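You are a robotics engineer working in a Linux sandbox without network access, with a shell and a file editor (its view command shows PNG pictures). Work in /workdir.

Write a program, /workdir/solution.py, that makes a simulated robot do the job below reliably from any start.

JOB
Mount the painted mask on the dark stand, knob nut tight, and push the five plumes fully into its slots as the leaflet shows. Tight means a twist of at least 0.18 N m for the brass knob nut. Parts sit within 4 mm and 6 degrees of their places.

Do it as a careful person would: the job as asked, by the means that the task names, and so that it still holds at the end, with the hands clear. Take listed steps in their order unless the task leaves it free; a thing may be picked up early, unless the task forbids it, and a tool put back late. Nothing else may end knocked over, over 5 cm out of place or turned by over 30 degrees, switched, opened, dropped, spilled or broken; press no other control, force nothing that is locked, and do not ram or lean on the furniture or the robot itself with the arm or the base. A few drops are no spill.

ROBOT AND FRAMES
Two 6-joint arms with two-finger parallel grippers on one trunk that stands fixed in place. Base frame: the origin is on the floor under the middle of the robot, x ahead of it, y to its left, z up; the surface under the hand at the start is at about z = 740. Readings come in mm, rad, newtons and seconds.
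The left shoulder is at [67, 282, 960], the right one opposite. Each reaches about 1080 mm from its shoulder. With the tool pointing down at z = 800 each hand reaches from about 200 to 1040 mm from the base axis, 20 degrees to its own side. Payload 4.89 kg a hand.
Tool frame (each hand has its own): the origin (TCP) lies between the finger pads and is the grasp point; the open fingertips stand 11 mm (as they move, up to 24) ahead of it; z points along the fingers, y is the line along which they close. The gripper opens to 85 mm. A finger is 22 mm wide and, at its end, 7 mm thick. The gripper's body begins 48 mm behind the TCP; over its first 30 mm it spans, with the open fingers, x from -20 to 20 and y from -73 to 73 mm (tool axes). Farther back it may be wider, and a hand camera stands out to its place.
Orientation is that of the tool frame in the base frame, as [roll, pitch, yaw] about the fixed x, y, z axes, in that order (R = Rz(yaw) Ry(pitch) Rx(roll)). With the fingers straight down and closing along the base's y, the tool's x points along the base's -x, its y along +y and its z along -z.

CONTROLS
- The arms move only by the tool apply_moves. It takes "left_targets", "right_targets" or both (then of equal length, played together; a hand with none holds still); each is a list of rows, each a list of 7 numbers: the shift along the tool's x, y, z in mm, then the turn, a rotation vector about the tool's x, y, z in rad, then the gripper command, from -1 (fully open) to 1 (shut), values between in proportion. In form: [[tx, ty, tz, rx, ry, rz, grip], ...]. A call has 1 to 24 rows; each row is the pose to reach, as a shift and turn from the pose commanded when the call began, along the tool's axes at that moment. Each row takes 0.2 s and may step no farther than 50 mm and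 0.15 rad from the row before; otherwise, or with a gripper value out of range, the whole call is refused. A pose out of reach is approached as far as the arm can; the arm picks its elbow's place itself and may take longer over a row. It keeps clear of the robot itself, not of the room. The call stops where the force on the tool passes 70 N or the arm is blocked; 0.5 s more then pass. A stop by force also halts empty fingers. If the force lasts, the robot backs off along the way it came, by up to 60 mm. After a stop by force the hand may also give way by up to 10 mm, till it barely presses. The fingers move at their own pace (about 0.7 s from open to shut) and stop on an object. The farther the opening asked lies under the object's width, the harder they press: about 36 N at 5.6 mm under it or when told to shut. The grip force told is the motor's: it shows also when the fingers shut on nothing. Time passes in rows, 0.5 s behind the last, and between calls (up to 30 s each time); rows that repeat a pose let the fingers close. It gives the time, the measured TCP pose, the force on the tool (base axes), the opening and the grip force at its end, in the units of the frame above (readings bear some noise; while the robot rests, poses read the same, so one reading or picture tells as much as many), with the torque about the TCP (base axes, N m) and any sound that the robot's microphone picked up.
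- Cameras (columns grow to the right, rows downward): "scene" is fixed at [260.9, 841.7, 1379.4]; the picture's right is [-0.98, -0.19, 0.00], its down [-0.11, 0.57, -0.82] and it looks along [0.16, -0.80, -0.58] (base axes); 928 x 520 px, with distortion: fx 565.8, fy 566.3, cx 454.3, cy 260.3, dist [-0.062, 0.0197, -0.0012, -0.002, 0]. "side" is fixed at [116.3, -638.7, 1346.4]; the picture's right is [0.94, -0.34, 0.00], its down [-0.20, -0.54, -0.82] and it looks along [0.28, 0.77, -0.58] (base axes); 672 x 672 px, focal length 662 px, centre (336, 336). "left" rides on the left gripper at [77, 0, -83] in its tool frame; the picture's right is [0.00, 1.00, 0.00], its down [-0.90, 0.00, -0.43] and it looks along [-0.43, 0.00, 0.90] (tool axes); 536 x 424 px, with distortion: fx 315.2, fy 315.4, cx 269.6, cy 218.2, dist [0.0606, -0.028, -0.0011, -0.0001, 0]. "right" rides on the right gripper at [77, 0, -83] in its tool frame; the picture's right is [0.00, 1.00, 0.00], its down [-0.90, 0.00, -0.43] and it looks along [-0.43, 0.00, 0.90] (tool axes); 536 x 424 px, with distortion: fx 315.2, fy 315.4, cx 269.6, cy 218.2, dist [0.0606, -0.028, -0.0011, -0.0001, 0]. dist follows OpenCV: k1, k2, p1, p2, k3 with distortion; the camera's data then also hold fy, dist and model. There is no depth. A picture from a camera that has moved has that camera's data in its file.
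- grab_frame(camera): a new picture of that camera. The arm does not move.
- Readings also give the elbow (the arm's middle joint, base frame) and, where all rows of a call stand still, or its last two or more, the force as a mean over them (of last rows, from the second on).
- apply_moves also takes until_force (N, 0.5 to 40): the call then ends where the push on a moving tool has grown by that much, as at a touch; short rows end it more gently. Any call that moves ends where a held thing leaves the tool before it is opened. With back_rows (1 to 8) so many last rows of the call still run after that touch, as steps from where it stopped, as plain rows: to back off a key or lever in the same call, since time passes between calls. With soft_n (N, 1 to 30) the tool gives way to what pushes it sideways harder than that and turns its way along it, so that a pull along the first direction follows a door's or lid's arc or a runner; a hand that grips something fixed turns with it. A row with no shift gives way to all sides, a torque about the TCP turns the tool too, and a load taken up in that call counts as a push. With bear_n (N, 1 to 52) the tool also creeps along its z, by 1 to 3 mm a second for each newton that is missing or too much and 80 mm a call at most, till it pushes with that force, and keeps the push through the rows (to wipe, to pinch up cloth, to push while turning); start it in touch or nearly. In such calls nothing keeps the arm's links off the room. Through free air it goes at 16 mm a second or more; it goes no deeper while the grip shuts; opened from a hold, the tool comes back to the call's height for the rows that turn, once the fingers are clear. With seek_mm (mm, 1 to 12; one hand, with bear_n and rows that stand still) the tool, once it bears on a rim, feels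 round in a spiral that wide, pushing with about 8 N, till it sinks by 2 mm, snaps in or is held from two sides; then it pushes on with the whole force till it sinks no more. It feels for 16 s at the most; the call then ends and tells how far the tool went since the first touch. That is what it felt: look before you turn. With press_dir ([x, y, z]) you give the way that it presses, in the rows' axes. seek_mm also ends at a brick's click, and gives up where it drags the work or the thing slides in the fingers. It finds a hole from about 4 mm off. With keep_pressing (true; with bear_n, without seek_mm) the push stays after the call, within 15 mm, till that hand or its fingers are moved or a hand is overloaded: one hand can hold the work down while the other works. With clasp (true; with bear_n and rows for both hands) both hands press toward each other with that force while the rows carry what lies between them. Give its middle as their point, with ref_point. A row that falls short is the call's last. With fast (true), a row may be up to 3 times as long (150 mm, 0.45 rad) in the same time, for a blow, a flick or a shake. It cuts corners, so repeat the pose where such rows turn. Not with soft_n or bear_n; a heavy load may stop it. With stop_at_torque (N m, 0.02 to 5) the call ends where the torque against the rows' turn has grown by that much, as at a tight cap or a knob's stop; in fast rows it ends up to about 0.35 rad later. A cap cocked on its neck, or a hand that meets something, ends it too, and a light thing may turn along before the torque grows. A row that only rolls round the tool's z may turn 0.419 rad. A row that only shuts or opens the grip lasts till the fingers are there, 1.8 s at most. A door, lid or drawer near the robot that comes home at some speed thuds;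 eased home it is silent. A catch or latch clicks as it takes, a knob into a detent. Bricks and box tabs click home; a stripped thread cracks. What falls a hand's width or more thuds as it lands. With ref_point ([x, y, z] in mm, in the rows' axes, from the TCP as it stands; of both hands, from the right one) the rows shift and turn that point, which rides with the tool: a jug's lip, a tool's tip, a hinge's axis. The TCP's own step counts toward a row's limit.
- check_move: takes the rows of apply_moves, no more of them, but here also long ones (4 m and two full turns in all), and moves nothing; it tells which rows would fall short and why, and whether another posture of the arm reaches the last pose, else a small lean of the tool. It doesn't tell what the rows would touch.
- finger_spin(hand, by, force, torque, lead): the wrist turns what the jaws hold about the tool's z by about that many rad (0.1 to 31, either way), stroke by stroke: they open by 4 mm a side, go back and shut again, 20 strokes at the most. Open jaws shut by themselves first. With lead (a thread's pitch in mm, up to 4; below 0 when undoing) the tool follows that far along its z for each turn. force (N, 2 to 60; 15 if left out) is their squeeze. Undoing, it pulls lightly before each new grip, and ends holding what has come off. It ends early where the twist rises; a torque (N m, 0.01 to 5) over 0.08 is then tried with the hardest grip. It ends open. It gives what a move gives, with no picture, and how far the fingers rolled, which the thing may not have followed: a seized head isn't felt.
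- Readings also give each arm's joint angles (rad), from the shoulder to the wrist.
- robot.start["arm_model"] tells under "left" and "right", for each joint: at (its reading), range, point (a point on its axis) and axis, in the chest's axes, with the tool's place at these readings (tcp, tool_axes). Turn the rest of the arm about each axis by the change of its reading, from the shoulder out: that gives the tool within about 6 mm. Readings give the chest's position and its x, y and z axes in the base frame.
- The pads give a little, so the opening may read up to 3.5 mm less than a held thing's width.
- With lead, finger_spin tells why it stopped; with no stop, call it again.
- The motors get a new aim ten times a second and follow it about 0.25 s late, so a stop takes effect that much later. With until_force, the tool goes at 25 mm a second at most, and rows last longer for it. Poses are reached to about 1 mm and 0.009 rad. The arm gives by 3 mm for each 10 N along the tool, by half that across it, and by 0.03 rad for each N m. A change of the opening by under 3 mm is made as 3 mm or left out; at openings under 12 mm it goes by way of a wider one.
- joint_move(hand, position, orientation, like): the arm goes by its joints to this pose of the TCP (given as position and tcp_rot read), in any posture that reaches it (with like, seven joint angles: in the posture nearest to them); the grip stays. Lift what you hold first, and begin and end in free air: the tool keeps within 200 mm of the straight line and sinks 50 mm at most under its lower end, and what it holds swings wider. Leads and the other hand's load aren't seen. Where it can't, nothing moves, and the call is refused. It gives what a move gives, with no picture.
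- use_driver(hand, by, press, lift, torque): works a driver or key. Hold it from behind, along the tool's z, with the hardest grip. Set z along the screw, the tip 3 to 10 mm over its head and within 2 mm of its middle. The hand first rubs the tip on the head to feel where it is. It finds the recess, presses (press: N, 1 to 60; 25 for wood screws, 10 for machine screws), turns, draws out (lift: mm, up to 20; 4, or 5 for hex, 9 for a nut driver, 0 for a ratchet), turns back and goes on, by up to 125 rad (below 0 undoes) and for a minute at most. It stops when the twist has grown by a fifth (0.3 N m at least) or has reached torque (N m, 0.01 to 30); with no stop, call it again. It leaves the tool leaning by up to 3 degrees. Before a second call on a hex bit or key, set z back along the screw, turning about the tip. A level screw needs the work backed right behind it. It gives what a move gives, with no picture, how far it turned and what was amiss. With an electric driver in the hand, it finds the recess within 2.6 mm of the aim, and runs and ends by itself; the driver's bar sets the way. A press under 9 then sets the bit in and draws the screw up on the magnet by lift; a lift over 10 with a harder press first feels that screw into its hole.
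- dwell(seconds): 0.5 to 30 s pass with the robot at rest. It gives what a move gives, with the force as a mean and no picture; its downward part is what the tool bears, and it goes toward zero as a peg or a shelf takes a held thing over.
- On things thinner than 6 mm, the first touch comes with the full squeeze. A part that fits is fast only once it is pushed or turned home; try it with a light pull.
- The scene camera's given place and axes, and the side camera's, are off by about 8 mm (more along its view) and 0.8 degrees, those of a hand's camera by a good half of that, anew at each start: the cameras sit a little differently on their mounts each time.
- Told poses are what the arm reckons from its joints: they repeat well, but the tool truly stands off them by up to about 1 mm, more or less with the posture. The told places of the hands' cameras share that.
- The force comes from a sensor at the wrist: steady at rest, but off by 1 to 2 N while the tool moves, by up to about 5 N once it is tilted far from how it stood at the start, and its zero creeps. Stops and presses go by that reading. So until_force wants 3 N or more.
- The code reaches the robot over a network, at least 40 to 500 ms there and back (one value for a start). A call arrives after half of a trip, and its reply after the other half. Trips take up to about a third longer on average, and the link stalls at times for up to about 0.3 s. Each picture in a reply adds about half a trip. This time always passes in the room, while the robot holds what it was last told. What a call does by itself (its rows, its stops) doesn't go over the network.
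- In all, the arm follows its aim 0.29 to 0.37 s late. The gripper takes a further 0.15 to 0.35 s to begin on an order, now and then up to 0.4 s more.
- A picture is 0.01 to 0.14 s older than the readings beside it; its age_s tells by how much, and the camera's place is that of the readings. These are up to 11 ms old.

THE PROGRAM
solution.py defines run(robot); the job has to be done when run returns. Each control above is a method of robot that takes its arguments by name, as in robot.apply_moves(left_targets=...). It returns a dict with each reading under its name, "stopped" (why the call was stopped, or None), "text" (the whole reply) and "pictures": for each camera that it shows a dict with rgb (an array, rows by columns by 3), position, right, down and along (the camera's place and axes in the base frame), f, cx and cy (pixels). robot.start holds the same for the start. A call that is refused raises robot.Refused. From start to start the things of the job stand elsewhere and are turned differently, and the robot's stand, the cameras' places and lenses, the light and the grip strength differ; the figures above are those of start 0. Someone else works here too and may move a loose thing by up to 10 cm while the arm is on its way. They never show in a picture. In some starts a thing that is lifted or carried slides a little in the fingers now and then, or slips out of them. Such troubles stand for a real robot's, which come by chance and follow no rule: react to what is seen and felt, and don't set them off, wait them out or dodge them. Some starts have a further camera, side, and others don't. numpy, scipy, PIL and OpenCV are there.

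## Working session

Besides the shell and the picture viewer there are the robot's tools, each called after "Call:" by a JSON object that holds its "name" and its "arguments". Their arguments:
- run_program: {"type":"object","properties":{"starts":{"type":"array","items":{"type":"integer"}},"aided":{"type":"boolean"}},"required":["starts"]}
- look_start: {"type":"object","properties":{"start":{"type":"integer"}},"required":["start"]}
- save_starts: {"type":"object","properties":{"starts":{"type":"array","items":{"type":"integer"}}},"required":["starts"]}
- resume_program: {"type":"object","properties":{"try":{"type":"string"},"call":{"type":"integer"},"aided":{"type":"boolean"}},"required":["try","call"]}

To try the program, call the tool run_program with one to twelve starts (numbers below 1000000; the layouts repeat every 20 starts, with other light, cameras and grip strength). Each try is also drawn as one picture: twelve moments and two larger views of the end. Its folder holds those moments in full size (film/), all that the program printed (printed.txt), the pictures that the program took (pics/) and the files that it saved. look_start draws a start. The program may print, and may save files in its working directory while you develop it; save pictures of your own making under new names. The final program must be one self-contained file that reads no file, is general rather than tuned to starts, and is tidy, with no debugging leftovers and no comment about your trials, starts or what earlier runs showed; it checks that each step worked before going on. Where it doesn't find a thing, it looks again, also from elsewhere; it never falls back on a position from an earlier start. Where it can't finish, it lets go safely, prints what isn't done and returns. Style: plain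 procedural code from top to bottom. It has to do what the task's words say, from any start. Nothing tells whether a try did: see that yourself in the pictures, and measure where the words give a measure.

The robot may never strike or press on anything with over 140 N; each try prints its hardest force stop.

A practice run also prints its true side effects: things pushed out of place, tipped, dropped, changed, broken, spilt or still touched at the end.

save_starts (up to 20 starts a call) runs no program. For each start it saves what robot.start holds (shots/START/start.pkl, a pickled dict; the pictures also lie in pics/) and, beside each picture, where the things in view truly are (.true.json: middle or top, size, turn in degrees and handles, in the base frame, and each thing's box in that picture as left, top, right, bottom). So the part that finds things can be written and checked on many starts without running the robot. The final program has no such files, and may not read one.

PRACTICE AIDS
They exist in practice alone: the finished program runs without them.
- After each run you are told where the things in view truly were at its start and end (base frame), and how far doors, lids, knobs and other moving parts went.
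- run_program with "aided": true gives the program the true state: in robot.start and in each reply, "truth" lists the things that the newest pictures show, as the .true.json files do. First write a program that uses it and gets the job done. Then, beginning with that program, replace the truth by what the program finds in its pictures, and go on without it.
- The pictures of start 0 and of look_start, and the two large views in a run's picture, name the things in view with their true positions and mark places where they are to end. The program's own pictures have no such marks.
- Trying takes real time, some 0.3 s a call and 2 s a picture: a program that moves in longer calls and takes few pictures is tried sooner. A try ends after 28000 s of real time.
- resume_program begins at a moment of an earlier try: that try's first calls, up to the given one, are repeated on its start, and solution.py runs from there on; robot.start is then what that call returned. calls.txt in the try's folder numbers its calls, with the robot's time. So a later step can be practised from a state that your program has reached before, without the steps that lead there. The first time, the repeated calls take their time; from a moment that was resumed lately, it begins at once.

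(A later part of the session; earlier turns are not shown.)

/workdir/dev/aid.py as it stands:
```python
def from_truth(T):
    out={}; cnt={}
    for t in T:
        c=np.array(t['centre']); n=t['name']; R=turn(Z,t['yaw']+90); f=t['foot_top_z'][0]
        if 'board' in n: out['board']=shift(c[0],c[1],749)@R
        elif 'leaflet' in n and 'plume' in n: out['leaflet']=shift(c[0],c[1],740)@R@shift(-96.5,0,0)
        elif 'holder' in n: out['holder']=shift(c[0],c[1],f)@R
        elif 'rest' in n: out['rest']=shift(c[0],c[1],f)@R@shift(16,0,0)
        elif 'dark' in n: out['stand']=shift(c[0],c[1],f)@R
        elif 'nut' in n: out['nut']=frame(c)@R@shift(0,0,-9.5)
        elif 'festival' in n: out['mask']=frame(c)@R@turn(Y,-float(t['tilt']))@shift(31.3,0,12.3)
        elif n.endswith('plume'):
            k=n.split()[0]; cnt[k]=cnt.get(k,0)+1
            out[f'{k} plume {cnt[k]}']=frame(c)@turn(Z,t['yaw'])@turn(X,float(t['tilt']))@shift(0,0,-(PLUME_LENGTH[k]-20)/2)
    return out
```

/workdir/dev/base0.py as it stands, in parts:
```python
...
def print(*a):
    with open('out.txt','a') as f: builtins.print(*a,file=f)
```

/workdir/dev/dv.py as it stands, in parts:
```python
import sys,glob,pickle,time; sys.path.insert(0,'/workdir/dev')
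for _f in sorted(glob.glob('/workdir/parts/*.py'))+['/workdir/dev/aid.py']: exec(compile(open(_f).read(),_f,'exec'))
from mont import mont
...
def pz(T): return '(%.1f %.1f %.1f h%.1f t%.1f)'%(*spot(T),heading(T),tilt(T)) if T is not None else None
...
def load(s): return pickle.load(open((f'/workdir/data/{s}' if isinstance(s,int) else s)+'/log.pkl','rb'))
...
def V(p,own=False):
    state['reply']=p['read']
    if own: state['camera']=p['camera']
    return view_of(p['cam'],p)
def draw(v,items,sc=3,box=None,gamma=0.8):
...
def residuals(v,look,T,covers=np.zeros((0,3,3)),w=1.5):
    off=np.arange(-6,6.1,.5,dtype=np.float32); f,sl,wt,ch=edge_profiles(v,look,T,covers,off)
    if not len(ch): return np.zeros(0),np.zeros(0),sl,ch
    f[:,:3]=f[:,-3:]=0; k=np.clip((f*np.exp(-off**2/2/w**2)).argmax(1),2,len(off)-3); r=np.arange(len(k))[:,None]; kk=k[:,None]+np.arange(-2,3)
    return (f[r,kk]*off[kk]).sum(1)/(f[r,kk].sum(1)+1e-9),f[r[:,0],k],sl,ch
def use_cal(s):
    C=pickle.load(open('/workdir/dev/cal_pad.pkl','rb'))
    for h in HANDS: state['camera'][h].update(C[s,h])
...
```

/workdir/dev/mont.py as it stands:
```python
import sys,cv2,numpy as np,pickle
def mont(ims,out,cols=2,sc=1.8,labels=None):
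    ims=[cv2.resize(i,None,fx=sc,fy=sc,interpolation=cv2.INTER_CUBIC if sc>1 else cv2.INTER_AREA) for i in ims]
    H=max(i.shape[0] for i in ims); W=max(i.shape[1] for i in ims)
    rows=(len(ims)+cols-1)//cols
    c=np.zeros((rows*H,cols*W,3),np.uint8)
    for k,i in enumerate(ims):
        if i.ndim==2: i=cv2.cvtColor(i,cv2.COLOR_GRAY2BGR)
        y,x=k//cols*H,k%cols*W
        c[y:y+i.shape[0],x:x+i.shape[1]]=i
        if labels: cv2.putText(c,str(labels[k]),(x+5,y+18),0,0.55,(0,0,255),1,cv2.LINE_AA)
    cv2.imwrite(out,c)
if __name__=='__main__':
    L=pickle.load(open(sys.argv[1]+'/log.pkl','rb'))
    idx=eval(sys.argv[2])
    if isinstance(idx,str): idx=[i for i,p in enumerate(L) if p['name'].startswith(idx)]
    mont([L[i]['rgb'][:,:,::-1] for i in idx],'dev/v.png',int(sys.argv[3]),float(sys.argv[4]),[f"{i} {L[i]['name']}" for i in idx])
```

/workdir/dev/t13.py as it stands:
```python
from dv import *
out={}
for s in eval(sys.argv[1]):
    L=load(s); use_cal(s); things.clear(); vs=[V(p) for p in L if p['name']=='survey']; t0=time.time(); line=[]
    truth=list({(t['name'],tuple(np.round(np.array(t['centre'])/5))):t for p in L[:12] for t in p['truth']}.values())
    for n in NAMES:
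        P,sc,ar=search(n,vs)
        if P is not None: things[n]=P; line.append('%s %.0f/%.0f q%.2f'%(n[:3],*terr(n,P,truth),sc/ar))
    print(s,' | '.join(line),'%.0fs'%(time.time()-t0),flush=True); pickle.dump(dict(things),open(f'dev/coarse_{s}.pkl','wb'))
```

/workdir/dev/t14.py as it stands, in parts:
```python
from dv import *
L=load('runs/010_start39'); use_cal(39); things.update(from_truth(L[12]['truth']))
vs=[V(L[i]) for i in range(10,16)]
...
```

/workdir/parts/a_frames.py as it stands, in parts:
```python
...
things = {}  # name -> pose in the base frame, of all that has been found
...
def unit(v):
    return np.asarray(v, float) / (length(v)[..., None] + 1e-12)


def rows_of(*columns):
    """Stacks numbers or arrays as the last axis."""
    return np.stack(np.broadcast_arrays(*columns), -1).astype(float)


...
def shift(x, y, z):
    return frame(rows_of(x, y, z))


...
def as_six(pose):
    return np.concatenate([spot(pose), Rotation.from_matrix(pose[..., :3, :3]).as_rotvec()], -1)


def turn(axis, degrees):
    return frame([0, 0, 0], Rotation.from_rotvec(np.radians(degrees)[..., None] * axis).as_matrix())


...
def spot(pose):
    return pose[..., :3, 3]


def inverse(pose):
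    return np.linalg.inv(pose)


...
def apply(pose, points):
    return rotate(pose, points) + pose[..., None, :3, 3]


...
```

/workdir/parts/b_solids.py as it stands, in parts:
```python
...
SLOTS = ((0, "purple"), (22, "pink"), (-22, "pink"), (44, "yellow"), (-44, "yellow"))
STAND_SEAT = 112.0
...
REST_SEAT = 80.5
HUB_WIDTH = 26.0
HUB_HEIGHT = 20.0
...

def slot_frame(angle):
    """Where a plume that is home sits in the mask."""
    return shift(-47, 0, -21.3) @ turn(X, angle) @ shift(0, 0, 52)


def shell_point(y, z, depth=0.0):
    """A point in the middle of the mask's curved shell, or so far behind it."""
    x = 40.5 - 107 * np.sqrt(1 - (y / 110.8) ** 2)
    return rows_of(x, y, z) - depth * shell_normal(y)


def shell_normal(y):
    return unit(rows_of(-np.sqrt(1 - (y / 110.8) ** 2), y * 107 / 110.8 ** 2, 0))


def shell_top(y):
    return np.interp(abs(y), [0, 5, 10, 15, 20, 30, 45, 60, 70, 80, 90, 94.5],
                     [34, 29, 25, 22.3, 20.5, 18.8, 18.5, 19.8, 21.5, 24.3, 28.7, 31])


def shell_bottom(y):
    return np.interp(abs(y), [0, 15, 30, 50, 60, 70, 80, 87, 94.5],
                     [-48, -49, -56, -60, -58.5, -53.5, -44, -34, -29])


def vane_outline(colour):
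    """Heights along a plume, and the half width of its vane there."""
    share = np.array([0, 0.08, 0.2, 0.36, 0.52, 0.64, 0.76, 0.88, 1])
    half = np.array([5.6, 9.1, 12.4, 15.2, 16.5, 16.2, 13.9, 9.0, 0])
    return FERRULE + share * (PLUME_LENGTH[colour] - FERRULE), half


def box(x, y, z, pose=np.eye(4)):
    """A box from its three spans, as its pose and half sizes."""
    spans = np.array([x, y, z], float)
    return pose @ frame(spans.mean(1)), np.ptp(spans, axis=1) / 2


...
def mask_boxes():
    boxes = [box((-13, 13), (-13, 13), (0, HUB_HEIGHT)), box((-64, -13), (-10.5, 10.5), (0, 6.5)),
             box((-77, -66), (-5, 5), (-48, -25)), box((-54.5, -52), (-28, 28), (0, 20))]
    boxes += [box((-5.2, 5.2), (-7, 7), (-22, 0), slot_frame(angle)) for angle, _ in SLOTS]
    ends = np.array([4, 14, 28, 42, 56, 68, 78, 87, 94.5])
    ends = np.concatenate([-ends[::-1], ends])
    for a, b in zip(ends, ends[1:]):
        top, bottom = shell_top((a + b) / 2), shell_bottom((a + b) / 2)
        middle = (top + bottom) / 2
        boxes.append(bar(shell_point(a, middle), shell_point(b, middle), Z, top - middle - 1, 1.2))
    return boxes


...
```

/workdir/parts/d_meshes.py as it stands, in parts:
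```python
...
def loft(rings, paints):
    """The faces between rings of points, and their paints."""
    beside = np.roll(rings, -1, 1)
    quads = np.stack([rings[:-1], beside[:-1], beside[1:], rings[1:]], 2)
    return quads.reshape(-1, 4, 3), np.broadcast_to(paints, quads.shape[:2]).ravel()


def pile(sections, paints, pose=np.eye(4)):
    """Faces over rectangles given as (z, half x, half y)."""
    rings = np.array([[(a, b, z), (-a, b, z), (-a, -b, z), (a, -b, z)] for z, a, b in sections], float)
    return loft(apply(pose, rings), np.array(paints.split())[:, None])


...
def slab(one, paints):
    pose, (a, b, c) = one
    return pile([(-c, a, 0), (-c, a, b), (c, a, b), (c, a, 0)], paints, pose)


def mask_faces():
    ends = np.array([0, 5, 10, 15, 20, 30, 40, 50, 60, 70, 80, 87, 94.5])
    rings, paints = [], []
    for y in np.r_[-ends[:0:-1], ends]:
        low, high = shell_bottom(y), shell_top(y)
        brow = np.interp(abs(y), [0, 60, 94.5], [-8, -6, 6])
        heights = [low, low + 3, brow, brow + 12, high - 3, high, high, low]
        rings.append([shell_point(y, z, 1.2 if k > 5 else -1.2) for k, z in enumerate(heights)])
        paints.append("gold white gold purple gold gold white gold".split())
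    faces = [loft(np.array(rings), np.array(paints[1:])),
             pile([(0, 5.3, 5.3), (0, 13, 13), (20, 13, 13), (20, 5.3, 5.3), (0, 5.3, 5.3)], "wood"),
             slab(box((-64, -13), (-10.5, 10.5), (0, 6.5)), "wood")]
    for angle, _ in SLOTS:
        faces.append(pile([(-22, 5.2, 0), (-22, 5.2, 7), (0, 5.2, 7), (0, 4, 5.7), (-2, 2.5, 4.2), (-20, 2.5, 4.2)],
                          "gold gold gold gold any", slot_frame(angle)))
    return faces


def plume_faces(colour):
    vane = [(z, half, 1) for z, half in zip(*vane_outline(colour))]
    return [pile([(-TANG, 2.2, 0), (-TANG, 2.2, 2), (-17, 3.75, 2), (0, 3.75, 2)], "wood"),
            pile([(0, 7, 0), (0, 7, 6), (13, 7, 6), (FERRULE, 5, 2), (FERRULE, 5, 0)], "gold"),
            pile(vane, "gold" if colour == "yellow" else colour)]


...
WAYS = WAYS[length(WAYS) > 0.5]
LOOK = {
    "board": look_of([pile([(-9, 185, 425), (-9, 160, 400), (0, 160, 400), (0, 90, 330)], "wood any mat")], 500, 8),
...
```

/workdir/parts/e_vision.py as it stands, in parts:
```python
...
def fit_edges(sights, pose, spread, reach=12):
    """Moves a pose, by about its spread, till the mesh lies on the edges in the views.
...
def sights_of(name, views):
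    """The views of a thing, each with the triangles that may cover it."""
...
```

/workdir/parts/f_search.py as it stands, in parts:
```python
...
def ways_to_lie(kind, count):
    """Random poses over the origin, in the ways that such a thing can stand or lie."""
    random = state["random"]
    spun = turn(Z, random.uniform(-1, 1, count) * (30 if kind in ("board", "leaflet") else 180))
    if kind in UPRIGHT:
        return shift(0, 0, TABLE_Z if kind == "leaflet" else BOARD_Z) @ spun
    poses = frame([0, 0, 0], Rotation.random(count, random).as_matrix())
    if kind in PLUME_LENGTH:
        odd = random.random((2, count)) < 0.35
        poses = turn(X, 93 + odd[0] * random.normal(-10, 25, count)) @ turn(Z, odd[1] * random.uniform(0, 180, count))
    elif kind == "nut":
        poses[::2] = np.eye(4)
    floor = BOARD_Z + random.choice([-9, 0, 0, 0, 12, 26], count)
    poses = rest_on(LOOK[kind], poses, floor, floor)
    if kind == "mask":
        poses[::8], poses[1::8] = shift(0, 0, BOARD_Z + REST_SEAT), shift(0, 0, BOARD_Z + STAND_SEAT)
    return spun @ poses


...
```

View /workdir/dev/v.png

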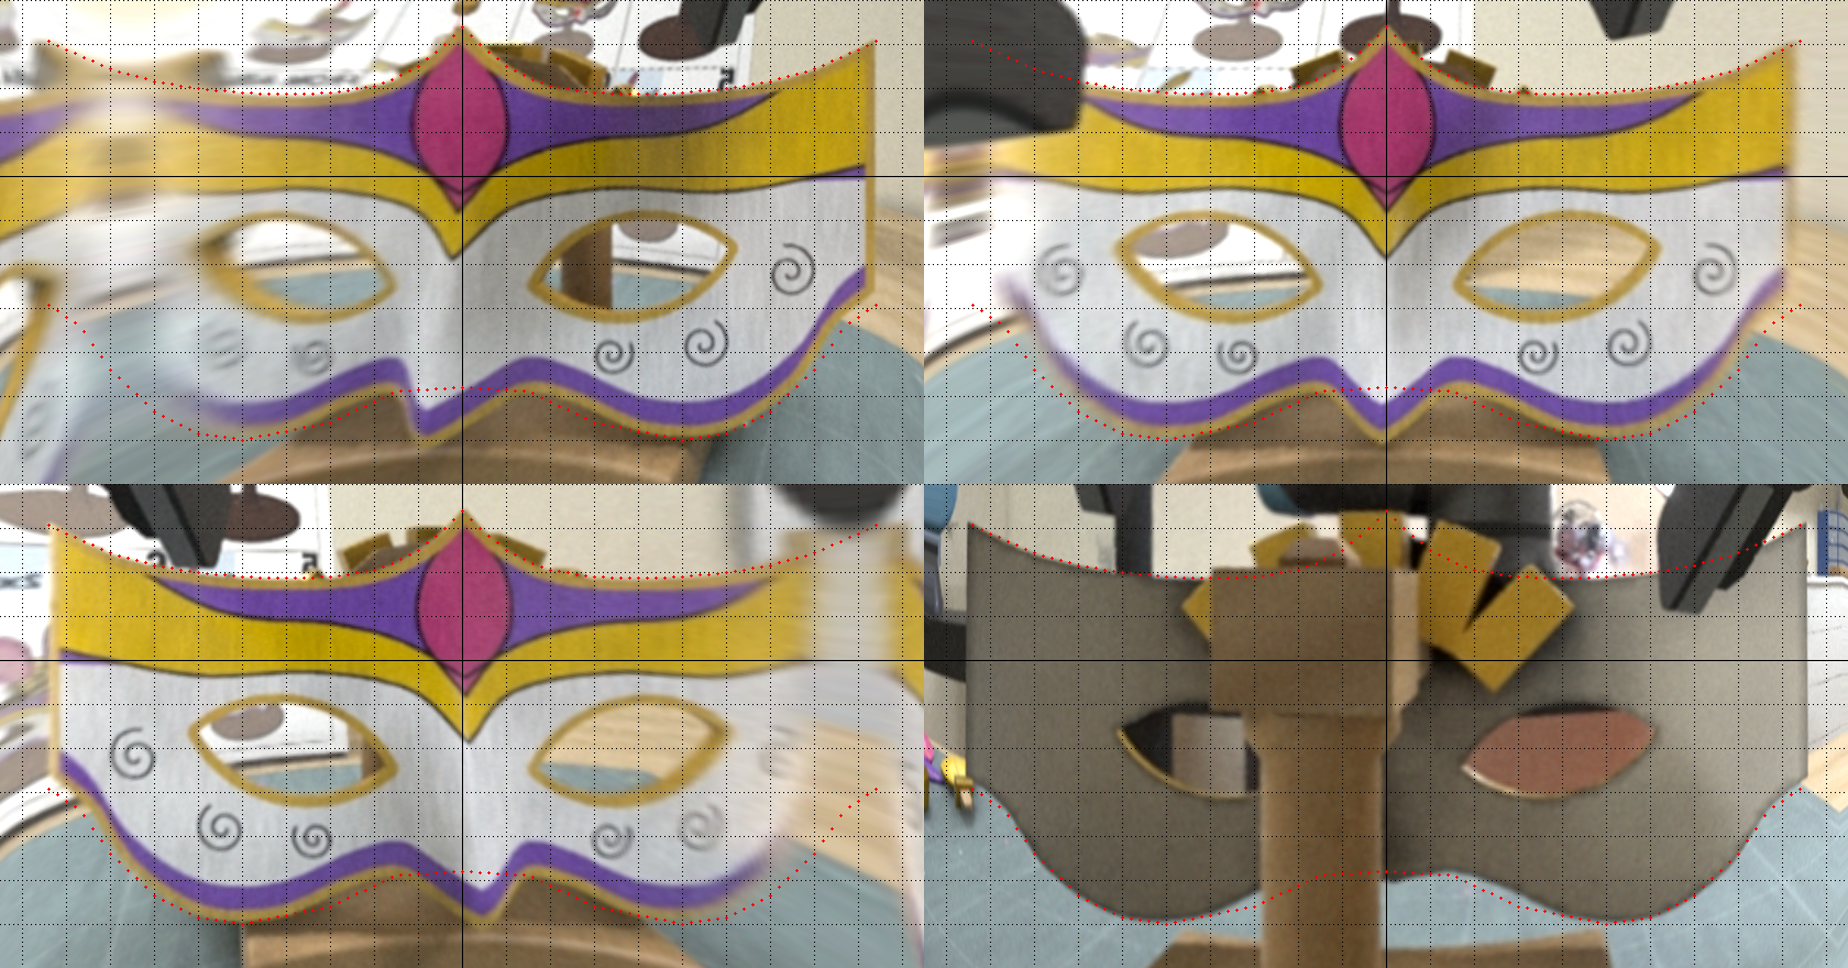

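```bash
cd /workdir && python3 - <<'E'
s=open('parts/d_meshes.py').read()
a=s.index('def mask_faces'); b=s.index('def plume_faces')
s=s[:a]+'''def shell_faces():
    ends = np.array([0, 5, 10, 17, 24, 32, 42, 52, 61, 70, 79, 87, SHELL_END])
    ends, rings, paints = np.r_[-ends[:0:-1], ends], [], []
    for y in ends:
        low, high = shell_bottom(y), shell_top(y)
        eye = np.interp(abs(y), [17, 61, SHELL_END], [-25, -16, -12])
        wide = np.interp(abs(y), [17, 24, 32, 42, 52, 61], [0, 5.5, 9.3, 10, 7, 0])
        brow = np.interp(abs(y), [0, 10, 17, 70, SHELL_END], [-18, -7, -4, -2.5, 2])
        crown = min(np.interp(abs(y), [0, 17, 24, 52, 61, 87], [-7, 7, 9, 10, 13, 30]), high - 2.3)
        front = [low, low + 2.5, low + 8, eye - wide, eye + wide, brow, crown, high - 2.3, high]
        rings.append([shell_point(y, z, -1.2) for z in front] + [shell_point(y, z, 1.2) for z in (high, low)])
    for y in abs(ends[1:] + ends[:-1]) / 2:
        paints.append(f"gold purple white any white gold {'pink' if y < 10 else 'purple'} gold gold white gold".split())
    return loft(np.array(rings), np.array(paints))


def mask_faces():
    socket = [(-22, 5.2, 0), (-22, 5.2, 7), (0, 5.2, 7), (0, 4, 5.7), (-2, 2.5, 4.2), (-20, 2.5, 4.2)]
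    hub = [(0, 5.3, 5.3), (0, 13, 13), (HUB_HEIGHT, 13, 13), (HUB_HEIGHT, 5.3, 5.3), (0, 5.3, 5.3)]
    return [shell_faces(), pile(hub, "wood"), slab(box((-62, -13), (-10.5, 10.5), (0, 6.5)), "wood")] + [
        pile(socket, "gold gold gold gold any", slot_frame(angle)) for angle, _ in SLOTS]


'''+s[b:]
open('parts/d_meshes.py','w').write(s)
s=open('parts/b_solids.py').read()
s=s.replace("HUB_WIDTH = 26.0","SHELL_END = 94.5\nHUB_WIDTH = 26.0")
open('parts/b_solids.py','w').write(s)
E
cat > dev/shape.py <<'E'
from dv import *
import re
SRC=''.join(open(f'parts/{f}.py').read() for f in ('a_frames','b_solids','d_meshes'))
def fit_shape(kind,pats,data,spread,iters=5,reach=8):
    """pats: list of (substring,[number strings]); data: list of dict(views,things,name)"""
    P=[(p,n) for p,ns in pats for n in ns.split()]
    for p,n in P: assert SRC.count(p)==1,(p,SRC.count(p))
    x=np.array([float(n) for p,n in P]); x0=x.copy()
    def build(x):
        s=SRC
        for p,ns in pats:
            q=p
            for n in ns.split(): q=re.sub(r'(?<![\d.\w\[])'+re.escape(n)+r'(?![\d.])|(?<=\[)(?<!_x\[)'+re.escape(n)+r'(?![\d.])','_x[%d]'%P.index((p,n)),q)
            s=s.replace(p,q)
        s=s.replace('LOOK = {','_lo=look_of\nlook_of=lambda *a:a\nLOOK = {').replace('BALLS = ','#'); g={'_x':x}; exec(s,g); g['WAYS']=g['WAYS'][:1]
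        f,d,sp=g['LOOK'][kind]; return g['_lo'](f,5,sp)
    for it in range(iters):
        lk=build(x); D=[]
        for k in range(len(x)):
            for h in (0.02,-0.02,0.007,-0.007,0.003):
                l2=build(x+h*np.eye(len(x))[k])
                if l2['edges'].shape==lk['edges'].shape and abs(l2['edges']-lk['edges']).max()<0.2: D.append((l2['edges']-lk['edges'])/h); break
            else: D.append(0*lk['edges'])
        D=np.array(D); H=np.eye(len(x))/1.5**2; g=-(x-x0)/1.5**2; fits=[]
        for d in data:
            things.clear(); things.update(d['things']); S=[(v,lk,c) for v,_,c in sights_of(d['name'],d['views'])]
            T,f=fit_edges(S,things[d['name']],spread,reach if it==0 else 4); d['things'][d['name']]=T; fits.append(f); A=[];R=[];W=[]
            for v,_,c in S:
                r,f,sl,ch=residuals(v,lk,T,c,2.0 if it<2 else 1.2); A.append(np.c_[sl,np.einsum('ni,kni->nk',sl[:,:3],D[:,ch])]);R.append(r);W.append(f**2/(1+r**2/2))
            A,R,W=map(np.concatenate,(A,R,W)); N=A.T*W@A; b=A.T@(W*R); N[:6,:6]+=np.diag(np.array(spread,float)**-2); K=N[6:,:6]@np.linalg.inv(N[:6,:6])
            H+=N[6:,6:]-K@N[:6,6:]; g+=b[6:]-K@b[:6]
        x=x+np.linalg.solve(H,g); print(it,np.mean(fits),flush=True)
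    sd=np.sqrt(np.diag(np.linalg.inv(H)))
    for p,ns in pats: print(p[:50],' '.join('%s>%.2f(%.1f)'%(n,x[P.index((p,n))],sd[P.index((p,n))]) for n in ns.split()))
    return build(x)
def gather(name,starts,pick=None):
    out=[]
    for s in starts:
        L=load(s if s<20 else 'runs/010_start39'); use_cal(s); ps=[p for i,p in enumerate(L) if (pick(s,i,p) if pick else p['name']==name)]
        T={}
        for p in ps[::-1]: T.update({k:v for k,v in from_truth(p['truth']).items() if 'plume' not in k})
        out.append(dict(views=[V(p) for p in ps],things=T,name=name,true=dict(T)))
    return out
E
cat > dev/t15.py <<'E'
from shape import *
data=gather('mask',[39,0,1,3,4,5,7,10,11,14],lambda s,i,p:p['name']=='mask' or s<20 and i in(4,5))
lk=fit_shape('mask',[('x = 40.5 - 107 * np.sqrt(1 - (y / 110.8) ** 2)','40.5 107 110.8'),('shift(-47, 0, -21.3) @ turn(X, angle) @ shift(0, 0, 52)','47 21.3 52'),
('(22, "pink"), (-22, "pink"), (44, "yellow"), (-44','22 44'),('HUB_HEIGHT = 20.0','20.0'),('SHELL_END = 94.5','94.5'),
('[34, 29, 25, 22.3, 20.5, 18.8, 18.5, 19.8, 21.5, 24.3, 28.7, 31]','34 29 25 22.3 20.5 18.8 18.5 19.8 21.5 24.3 28.7 31'),('[-48, -49, -56, -60, -58.5, -53.5, -44, -34, -29]','48 49 56 60 58.5 53.5 44 34 29'),
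('shell_point(y, z, -1.2) for z in front] + [shell_point(y, z, 1.2)','1.2'),('[(-22, 5.2, 0), (-22, 5.2, 7), (0, 5.2, 7), (0, 4, 5.7), (-2, 2.5, 4.2), (-20, 2.5, 4.2)]','22 5.2 7 4 5.7 2 2.5 4.2'),
('(0, 13, 13), (HUB_HEIGHT, 13, 13)','13'),('(-10.5, 10.5), (0, 6.5)), "wood")','10.5 0 6.5')],data,[1.5,1.5,1.5,.02,.02,.02],6)
for d in data: print(pz(d['things']['mask']),pz(d['true']['mask']),pz(d['true']['rest']))
ims=[draw(data[k]['views'][i],[(lk,data[k]['things']['mask'],(0,0,255))],3,(apply(data[k]['things']['mask'],np.array([[-30.,0,10]]))[0],(160,105))) for k,i in((2,2),(3,3),(0,4),(0,5))]
mont(ims,'dev/v.png',2,1)
E
export OMP_NUM_THREADS=1 OPENBLAS_NUM_THREADS=1; time python3 dev/t15.py
```

```text
0 0.30453529398043855
1 0.3452710171046363
2 0.3663402794214128
3 0.38078867697508195
4 0.38602516360637473
5 0.38863298921247413
x = 40.5 - 107 * np.sqrt(1 - (y / 110.8) ** 2) 40.5>42.62(0.6) 107>107.88(0.6) 110.8>110.13(0.2)
shift(-47, 0, -21.3) @ turn(X, angle) @ shift(0, 0 47>46.94(0.0) 21.3>21.23(0.2) 52>52.59(0.1)
(22, "pink"), (-22, "pink"), (44, "yellow"), (-44 22>21.94(0.1) 44>43.67(0.2)
HUB_HEIGHT = 20.0 20.0>19.16(0.1)
SHELL_END = 94.5 94.5>90.48(0.8)
[34, 29, 25, 22.3, 20.5, 18.8, 18.5, 19.8, 21.5, 2 34>34.59(0.2) 29>28.99(0.1) 25>25.19(0.1) 22.3>22.53(0.3) 20.5>20.40(0.2) 18.8>19.14(0.1) 18.5>18.61(0.1) 19.8>19.74(0.1) 21.5>21.41(0.1) 24.3>23.77(0.1) 28.7>28.47(0.1) 31>31.21(1.3)
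[-48, -49, -56, -60, -58.5, -53.5, -44, -34, -29] 48>50.05(0.5) 49>47.38(0.2) 56>53.60(0.1) 60>60.71(0.1) 58.5>58.19(0.1) 53.5>53.16(0.1) 44>43.61(0.2) 34>31.88(0.2) 29>27.72(0.6)
shell_point(y, z, -1.2) for z in front] + [shell_p 1.2>1.15(0.0)
[(-22, 5.2, 0), (-22, 5.2, 7), (0, 5.2, 7), (0, 4, 22>23.37(0.4) 5.2>4.79(0.0) 7>6.57(0.0) 4>3.87(0.0) 5.7>6.60(0.0) 2>2.87(0.1) 2.5>2.88(0.0) 4.2>4.87(0.1)
(0, 13, 13), (HUB_HEIGHT, 13, 13) 13>13.05(0.0)
(-10.5, 10.5), (0, 6.5)), "wood") 10.5>10.95(0.0) 0>-0.68(0.2) 6.5>6.32(0.1)
(687.1 403.7 830.8 h-1.1 t1.3) (686.1 403.5 830.8 h-1.0 t1.0) (686.0 403.7 749.0 h-1.0 t0.0)
(433.3 395.1 830.4 h0.3 t1.2) (433.1 395.0 830.8 h0.0 t1.0) (433.0 395.0 749.0 h0.0 t0.0)
(516.1 372.3 830.3 h2.4 t0.9) (515.1 372.1 830.8 h2.0 t1.0) (516.0 372.6 749.0 h2.0 t0.0)
(469.9 454.0 830.1 h2.3 t1.0) (470.1 454.1 830.8 h2.0 t1.0) (470.0 454.6 749.0 h2.0 t0.0)
(469.7 420.5 830.1 h2.3 t1.1) (469.1 420.1 830.8 h2.0 t1.0) (470.0 419.6 749.0 h2.0 t0.0)
(490.8 349.0 830.4 h-0.8 t1.2) (490.1 349.5 830.8 h-1.0 t1.0) (491.0 348.7 749.0 h-1.0 t0.0)
(430.2 295.7 829.6 h-1.5 t1.0) (430.1 294.9 830.8 h-2.0 t1.0) (430.0 295.4 749.0 h-2.0 t0.0)
(461.8 369.3 830.6 h1.1 t1.0) (461.1 368.5 830.8 h1.0 t1.0) (462.0 369.3 749.0 h1.0 t0.0)
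(494.3 331.7 830.2 h-1.1 t1.3) (493.1 331.5 830.8 h-1.0 t1.0) (494.0 331.7 749.0 h-1.0 t0.0)
(533.1 289.6 830.1 h-2.3 t1.0) (533.1 289.9 830.8 h-2.0 t1.0) (533.0 289.4 749.0 h-2.0 t0.0)
real	1m1.345s
user	1m0.375s
sys	0m0.471s
```

View /workdir/dev/v.png

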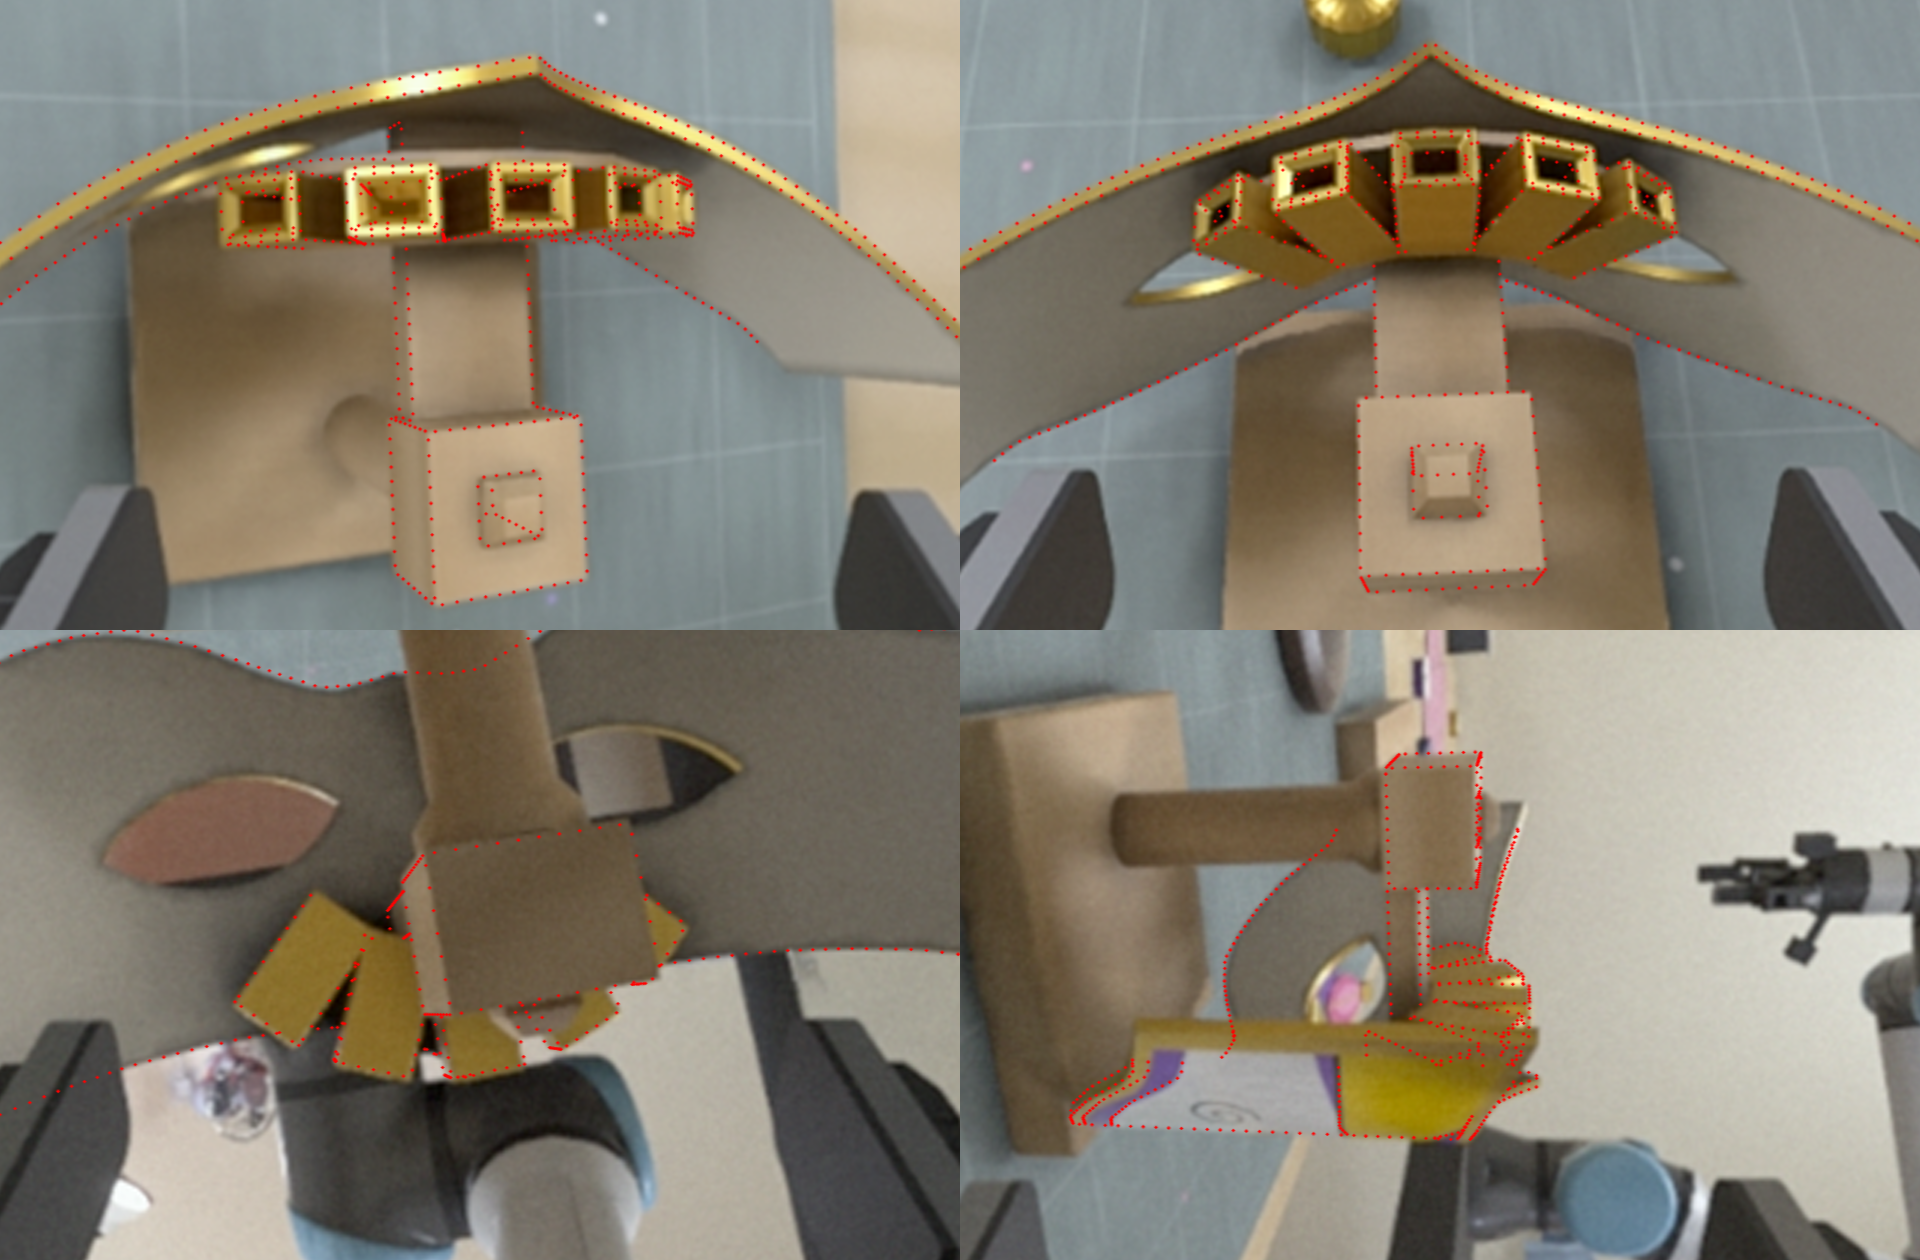

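```bash
cd /workdir && python3 - <<'E'
s=open('parts/b_solids.py').read()
a=s.index('def slot_frame'); b=s.index('def vane_outline')
s=s[:a]+'''def slot_frame(angle):
    """Where a plume that is home sits in the mask."""
    return shift(-47, 0, -20.5) @ turn(X, angle) @ shift(0, 0, 52.5) @ turn(Z, 90)


def shell_point(y, z, depth=0.0):
    """A point in the middle of the mask's curved shell, or so far behind it."""
    outward = rows_of(-np.sqrt(111.3 ** 2 - y ** 2), y, 0)
    return rows_of(46, 0, z) + outward - depth * unit(outward)


def shell_top(y):
    return np.interp(abs(y), [0, 5, 10, 15, 20, 30, 45, 60, 70, 80, 90, SHELL_END],
                     [35.3, 29.7, 25.9, 23.2, 21.1, 19.8, 19.3, 20.4, 22.1, 24.5, 29.2, 31.9])


def shell_bottom(y):
    return np.interp(abs(y), [0, 15, 30, 50, 60, 70, 80, 87, SHELL_END],
                     [-49.4, -46.7, -52.9, -60, -57.5, -52.5, -42.9, -31.2, -27])


'''+s[b:]
s=s.replace("box((-5.2, 5.2), (-7, 7), (-22, 0), slot_frame(angle))","box((-7, 7), (-5, 5), (-23, 0), slot_frame(angle))").replace("box((-64, -13), (-10.5, 10.5), (0, 6.5))","box((-64, -13), (-11, 11), (0, 7))").replace("box((-77, -66), (-5, 5), (-48, -25))","box((-76, -65), (-5, 5), (-54, -25))")
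open('parts/b_solids.py','w').write(s)
s=open('parts/d_meshes.py').read()
s=s.replace("[(-22, 5.2, 0), (-22, 5.2, 7), (0, 5.2, 7), (0, 4, 5.7), (-2, 2.5, 4.2), (-20, 2.5, 4.2)]","[(-23, 6.7, 0), (-23, 6.7, 4.8), (0, 6.7, 4.8), (-3, 4.6, 2.7), (-20, 4.6, 2.7)]").replace('"gold gold gold gold any", slot','"gold gold gold any", slot').replace("(-10.5, 10.5), (0, 6.5)","(-11, 11), (0, 7)")
s=s.replace('''    ends = np.array([0, 5, 10, 17, 24, 32, 42, 52, 61, 70, 79, 87, SHELL_END])''','''    ends = np.array([0, 5, 10, 17, 24, 32, 42, 52, 61, 70, 79, 87, SHELL_END - 1.2, SHELL_END])''')
s=s.replace('''        rings.append([shell_point(y, z, -1.2) for z in front] + [shell_point(y, z, 1.2) for z in (high, low)])
    for y in abs(ends[1:] + ends[:-1]) / 2:
        paints.append(f"gold purple white any white gold {'pink' if y < 10 else 'purple'} gold gold white gold".split())
''','''        rings.append([shell_point(y, z, -1.15 if abs(y) < SHELL_END else 1.1) for z in front]
                     + [shell_point(y, z, 1.15) for z in (high, low)])
    for y in abs(ends[1:] + ends[:-1]) / 2:
        paints.append(f"gold purple white any white gold {'pink' if y < 10 else 'purple'} gold gold white gold".split())
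    paints[0] = paints[-1] = ["gold"] * 11
''')
open('parts/d_meshes.py','w').write(s)
s=open('dev/aid.py').read().replace('shift(31.3,0,12.3)','shift(31.9,0,11.2)'); open('dev/aid.py','w').write(s)
s=open('parts/f_search.py').read().replace('if kind in ("board", "leaflet") else 180','if kind in ("board", "leaflet", "rest") else 180'); open('parts/f_search.py','w').write(s)
E
cat > dev/t15.py <<'E'
from shape import *
ims=[]
def show(lk,d,i,c,r,sc):
    T=d['things'][d['name']]; ims.append(draw(d['views'][i],[(lk,T,(0,0,255))],sc,(apply(T,np.array([c],float))[0],r)))
U=[2,2,.2,.002,.002,.05]
data=gather('nut',[39,0,1,2,3,4,5,7,10,11,12,13,15,16],lambda s,i,p:(i in(8,10,16)) if s>20 else p['name']=='nut')
lk=fit_shape('nut',[('(0, 12), (2, 13.7), (15, 13.7), (17.6, 11), (NUT','12 2 13.7 15 17.6 11')],data,[2,2,.2,.002,.002,.002],4); show(lk,data[1],0,[0,0,10],(60,60),4)
print(np.array([spot(d['things']['nut']-d['true']['nut']) for d in data]).T)
data=gather('stand',[39,0,1,2,3,5,6,7,8,11],lambda s,i,p:(i in(8,15,18)) if s>20 else p['name']=='stand')
lk=fit_shape('stand',[('(0, 62), (8, 62), (12, 55), (18, 22), (20, 0)','62 8 12 55 18'),('(18, 17), (30, 9), (98, 8), (107, 13), (STAND_SEAT, 13)','9 8 107 13'),('STAND_SEAT = 112.0','112.0'),('STUD_TOP = 144.0','144.0'),('(STAND_SEAT, 5, 5), (128, 5, 5), (131, 3, 3), (131, 3, 0)','5 128 131 3')],data,U,4); show(lk,data[2],0,[0,0,110],(60,60),4)
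print(np.array([as_six(inverse(d['true']['stand'])@d['things']['stand'])*[1,1,1,57,57,57] for d in data]).T[[0,1,5]])
data=gather('holder',[39,0,1,3,4,5,10,12],lambda s,i,p:(i in(9,18,20)) if s>20 else i in(0,7,8,9) or i>19 and i%2)
lk=fit_shape('holder',[('(0, 35, 118), (26, 30, 113), (26, 30, 0)','35 118 26 30 113')],data,U,5,14); show(lk,data[0],0,[0,-110,10],(160,160),1.5)
data=gather('rest',[39,0,1,3,4],lambda s,i,p:p['name']=='mask' or i in(6,7,8))
lk=fit_shape('rest',[('(0, 46, 50), (12, 43, 47), (12, 43, 0)], "mat wood wood", shift(-16','46 50 12 43 47 16'),('(12, 9), (REST_SEAT, 9)','9')],data,U,5,14); show(lk,data[0],-1,[0,0,40],(160,160),1.5)
mont(ims,'dev/v.png',4,1)
E
export OMP_NUM_THREADS=1 OPENBLAS_NUM_THREADS=1; (python3 dev/t15.py > /tmp/a.txt 2>&1 & python3 dev/t13.py "range(19)" > /tmp/b.txt 2>&1; wait); cat /tmp/a.txt /tmp/b.txt
```

```text
0 0.33224827326655293
1 0.35493875885291865
2 0.3750878303130875
3 0.38961679283414546
(0, 12), (2, 13.7), (15, 13.7), (17.6, 11), (NUT 12>10.99(0.5) 2>2.95(0.2) 13.7>13.90(0.0) 15>15.18(0.1) 17.6>17.16(0.2) 11>12.05(0.0)
[[ 0.61 -0.3   1.1  -0.09 -0.44  0.56 -0.06  0.53  0.22  0.62  0.43 -0.19  0.67 -0.13]
 [-0.64 -0.01 -0.18 -0.41 -0.18  0.09 -0.22  0.04 -0.14  0.01  0.08 -0.03  0.19 -0.13]
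 [ 0.04  0.35 -0.14  0.35  0.62 -0.05  0.47  0.54  0.19  0.07  0.2   0.07  0.27  0.02]]
0 0.4379637205527639
1 0.5262710240175623
2 0.530445805374739
3 0.5237136879381572
(0, 62), (8, 62), (12, 55), (18, 22), (20, 0) 62>61.75(0.0) 8>11.11(0.1) 12>12.00(1.5) 55>55.00(1.5) 18>18.00(1.5)
(18, 17), (30, 9), (98, 8), (107, 13), (STAND_SEAT 9>9.59(0.1) 8>7.59(0.1) 107>107.33(0.2) 13>13.05(0.0)
STAND_SEAT = 112.0 112.0>111.15(0.1)
STUD_TOP = 144.0 144.0>143.24(0.2)
(STAND_SEAT, 5, 5), (128, 5, 5), (131, 3, 3), (131 5>4.90(0.0) 128>126.93(0.1) 131>129.78(0.1) 3>2.83(0.1)
[[ 0.88 -0.2  -0.13 -0.55  1.07  0.15 -1.19 -0.55  0.27  0.62]
 [-0.7   0.18  0.49  0.28  0.03  0.44 -0.19  0.96  0.45  0.5 ]
 [ 0.29 -0.03  0.93 -0.47 -0.85  0.02  1.48 -0.93 -0.13 -0.57]]
0 0.2914243512958436
1 0.3134119834705686
2 0.32461319734789706
3 0.332681257172657
4 0.3412717287982432
(0, 35, 118), (26, 30, 113), (26, 30, 0) 35>34.42(0.1) 118>116.48(0.2) 26>26.02(0.1) 30>33.82(0.2) 113>115.09(0.1)
0 0.24873315878949148
1 0.2513662005580054
2 0.25585921945212
3 0.25389855767909014
4 0.2591416335143531
(0, 46, 50), (12, 43, 47), (12, 43, 0)], "mat wood 46>45.74(0.1) 50>50.09(0.1) 12>13.36(0.2) 43>45.58(0.4) 47>46.98(0.1) 16>15.33(0.1)
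(12, 9), (REST_SEAT, 9) 9>8.82(0.1)
0 boa 6/0 q0.71 | lea 1/0 q0.31 | sta 1/10 q0.86 | hol 3/1 q0.69 | mas 1/1 q0.43 | res 3/1 q0.40 | pur 2/3 q0.48 | pin 1/1 q0.91 | pin 3/4 q0.85 | yel 2/4 q0.92 | yel 3/2 q0.92 | nut 3/36 q0.88 13s
1 boa 3/0 q0.69 | lea 1/0 q0.45 | sta 1/22 q0.83 | hol 1/0 q0.70 | mas 3/2 q0.38 | res 1/0 q0.40 | pur 2/1 q0.90 | pin 1/2 q0.92 | pin 2/1 q0.93 | yel 1/1 q0.83 | yel 1/1 q0.95 | nut 3/14 q0.88 12s
2 boa 6/1 q0.70 | lea 4/1 q0.40 | sta 1/9 q0.85 | hol 2/1 q0.57 | mas 2/1 q0.41 | res 2/0 q0.39 | pur 3/2 q0.80 | pin 2/2 q0.90 | pin 1/90 q0.88 | yel 1/0 q0.94 | yel 0/3 q0.89 | nut 2/44 q0.85 15s
3 boa 2/0 q0.63 | lea 10/2 q0.32 | sta 1/17 q0.86 | hol 3/0 q0.74 | mas 3/1 q0.38 | res 2/1 q0.40 | pur 2/1 q0.87 | pin 2/3 q0.88 | pin 1/3 q0.92 | yel 1/1 q0.93 | yel 1/2 q0.89 | nut 2/39 q0.88 12s
4 boa 3/0 q0.65 | lea 9/0 q0.31 | sta 2/8 q0.86 | hol 2/0 q0.72 | mas 1/1 q0.39 | res 2/1 q0.38 | pur 3/1 q0.83 | pin 1/1 q0.88 | pin 1/1 q0.91 | yel 2/2 q0.87 | yel 2/2 q0.36 | nut 2/17 q0.87 12s
5 boa 2/0 q0.66 | lea 5/0 q0.35 | sta 3/35 q0.81 | hol 3/1 q0.80 | mas 1/1 q0.38 | res 3/2 q0.36 | pur 12/1 q0.30 | pin 1/1 q0.93 | pin 2/0 q0.93 | yel 1/3 q0.92 | yel 2/1 q0.87 | nut 2/21 q0.87 11s
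6 boa 3/0 q0.61 | lea 10/1 q0.32 | sta 2/0 q0.81 | hol 2/2 q0.66 | mas 2/3 q0.33 | res 4/2 q0.38 | pur 3/1 q0.82 | pin 4/1 q0.89 | pin 3/7 q0.86 | yel 2/3 q0.93 | yel 16/90 q0.41 | nut 2/52 q0.85 13s
7 boa 6/0 q0.72 | lea 6/0 q0.34 | sta 2/44 q0.83 | hol 1/1 q0.79 | mas 1/1 q0.41 | res 1/1 q0.39 | pur 6/5 q0.70 | pin 1/0 q0.95 | pin 2/1 q0.84 | yel 2/4 q0.94 | yel 1/1 q0.89 | nut 2/34 q0.72 12s
8 boa 3/0 q0.70 | lea 8/2 q0.30 | sta 0/20 q0.85 | hol 4/1 q0.49 | mas 2/1 q0.39 | res 2/0 q0.39 | pur 1/6 q0.86 | pin 2/1 q0.75 | pin 3/4 q0.76 | yel 2/1 q0.83 | yel 2/2 q0.66 | nut 3/41 q0.81 13s
9 boa 3/0 q0.63 | lea 7/0 q0.28 | sta 1/1 q0.84 | hol 3/1 q0.68 | mas 2/0 q0.39 | res 2/3 q0.38 | pur 4/1 q0.61 | pin 1/0 q0.86 | pin 1/4 q0.89 | yel 2/6 q0.93 | yel 5/7 q0.52 | nut 2/56 q0.88 13s
10 boa 2/0 q0.68 | lea 29/4 q0.30 | sta 3/22 q0.81 | hol 2/0 q0.63 | mas 2/1 q0.40 | res 2/1 q0.37 | pur 2/3 q0.86 | pin 1/1 q0.91 | pin 2/1 q0.91 | yel 1/0 q0.94 | yel 2/2 q0.95 | nut 4/16 q0.86 12s
11 boa 4/0 q0.64 | lea 4/1 q0.34 | sta 1/15 q0.80 | hol 3/1 q0.70 | mas 3/0 q0.40 | res 2/0 q0.37 | pur 2/2 q0.80 | pin 1/4 q0.89 | pin 3/2 q0.88 | yel 2/2 q0.95 | yel 2/5 q0.80 | nut 3/14 q0.84 12s
12 boa 2/1 q0.65 | lea 12/2 q0.26 | sta 0/6 q0.83 | hol 1/1 q0.75 | mas 1/1 q0.39 | res 2/2 q0.39 | pur 1/2 q0.86 | pin 0/1 q0.91 | pin 5/4 q0.81 | yel 1/2 q0.93 | yel 2/1 q0.92 | nut 4/57 q0.88 13s
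13 boa 4/0 q0.70 | lea 10/2 q0.31 | sta 2/8 q0.80 | hol 1/0 q0.73 | mas 3/3 q0.34 | res 2/1 q0.39 | pur 1/0 q0.87 | pin 0/1 q0.93 | pin 1/0 q0.93 | yel 1/1 q0.97 | yel 2/0 q0.95 | nut 3/26 q0.86 14s
14 boa 5/0 q0.69 | lea 3/1 q0.38 | sta 1/42 q0.78 | hol 2/0 q0.72 | mas 1/0 q0.40 | res 2/2 q0.37 | pur 1/1 q0.88 | pin 0/1 q0.91 | pin 1/4 q0.89 | yel 3/4 q0.91 | yel 1/2 q0.90 | nut 5/35 q0.81 12s
15 boa 4/0 q0.59 | lea 10/1 q0.29 | sta 2/26 q0.68 | hol 8/1 q0.53 | mas 3/1 q0.39 | res 1/1 q0.37 | pur 1/2 q0.85 | pin 2/0 q0.90 | pin 6/8 q0.88 | yel 2/6 q0.86 | yel 2/5 q0.66 | nut 3/47 q0.88 15s
16 boa 3/0 q0.64 | lea 1/0 q0.34 | sta 2/2 q0.81 | hol 2/1 q0.52 | mas 3/1 q0.38 | res 4/3 q0.36 | pur 2/2 q0.88 | pin 1/1 q0.90 | pin 1/1 q0.93 | yel 2/2 q0.87 | yel 2/0 q0.95 | nut 2/11 q0.86 12s
17 boa 0/0 q0.69 | lea 1/0 q0.41 | sta 1/3 q0.83 | hol 4/0 q0.73 | mas 2/0 q0.43 | res 4/0 q0.36 | pur 2/89 q0.67 | pin 1/1 q0.82 | pin 2/4 q0.89 | yel 3/7 q0.89 | yel 2/5 q0.86 | nut 2/57 q0.92 12s
18 boa 5/0 q0.57 | lea 6/1 q0.41 | sta 1/40 q0.77 | hol 2/2 q0.73 | mas 2/0 q0.39 | res 2/2 q0.40 | pur 2/1 q0.84 | pin 1/2 q0.91 | pin 2/4 q0.91 | yel 2/5 q0.89 | yel 1/3 q0.91 | nut 3/18 q0.89 12s
```

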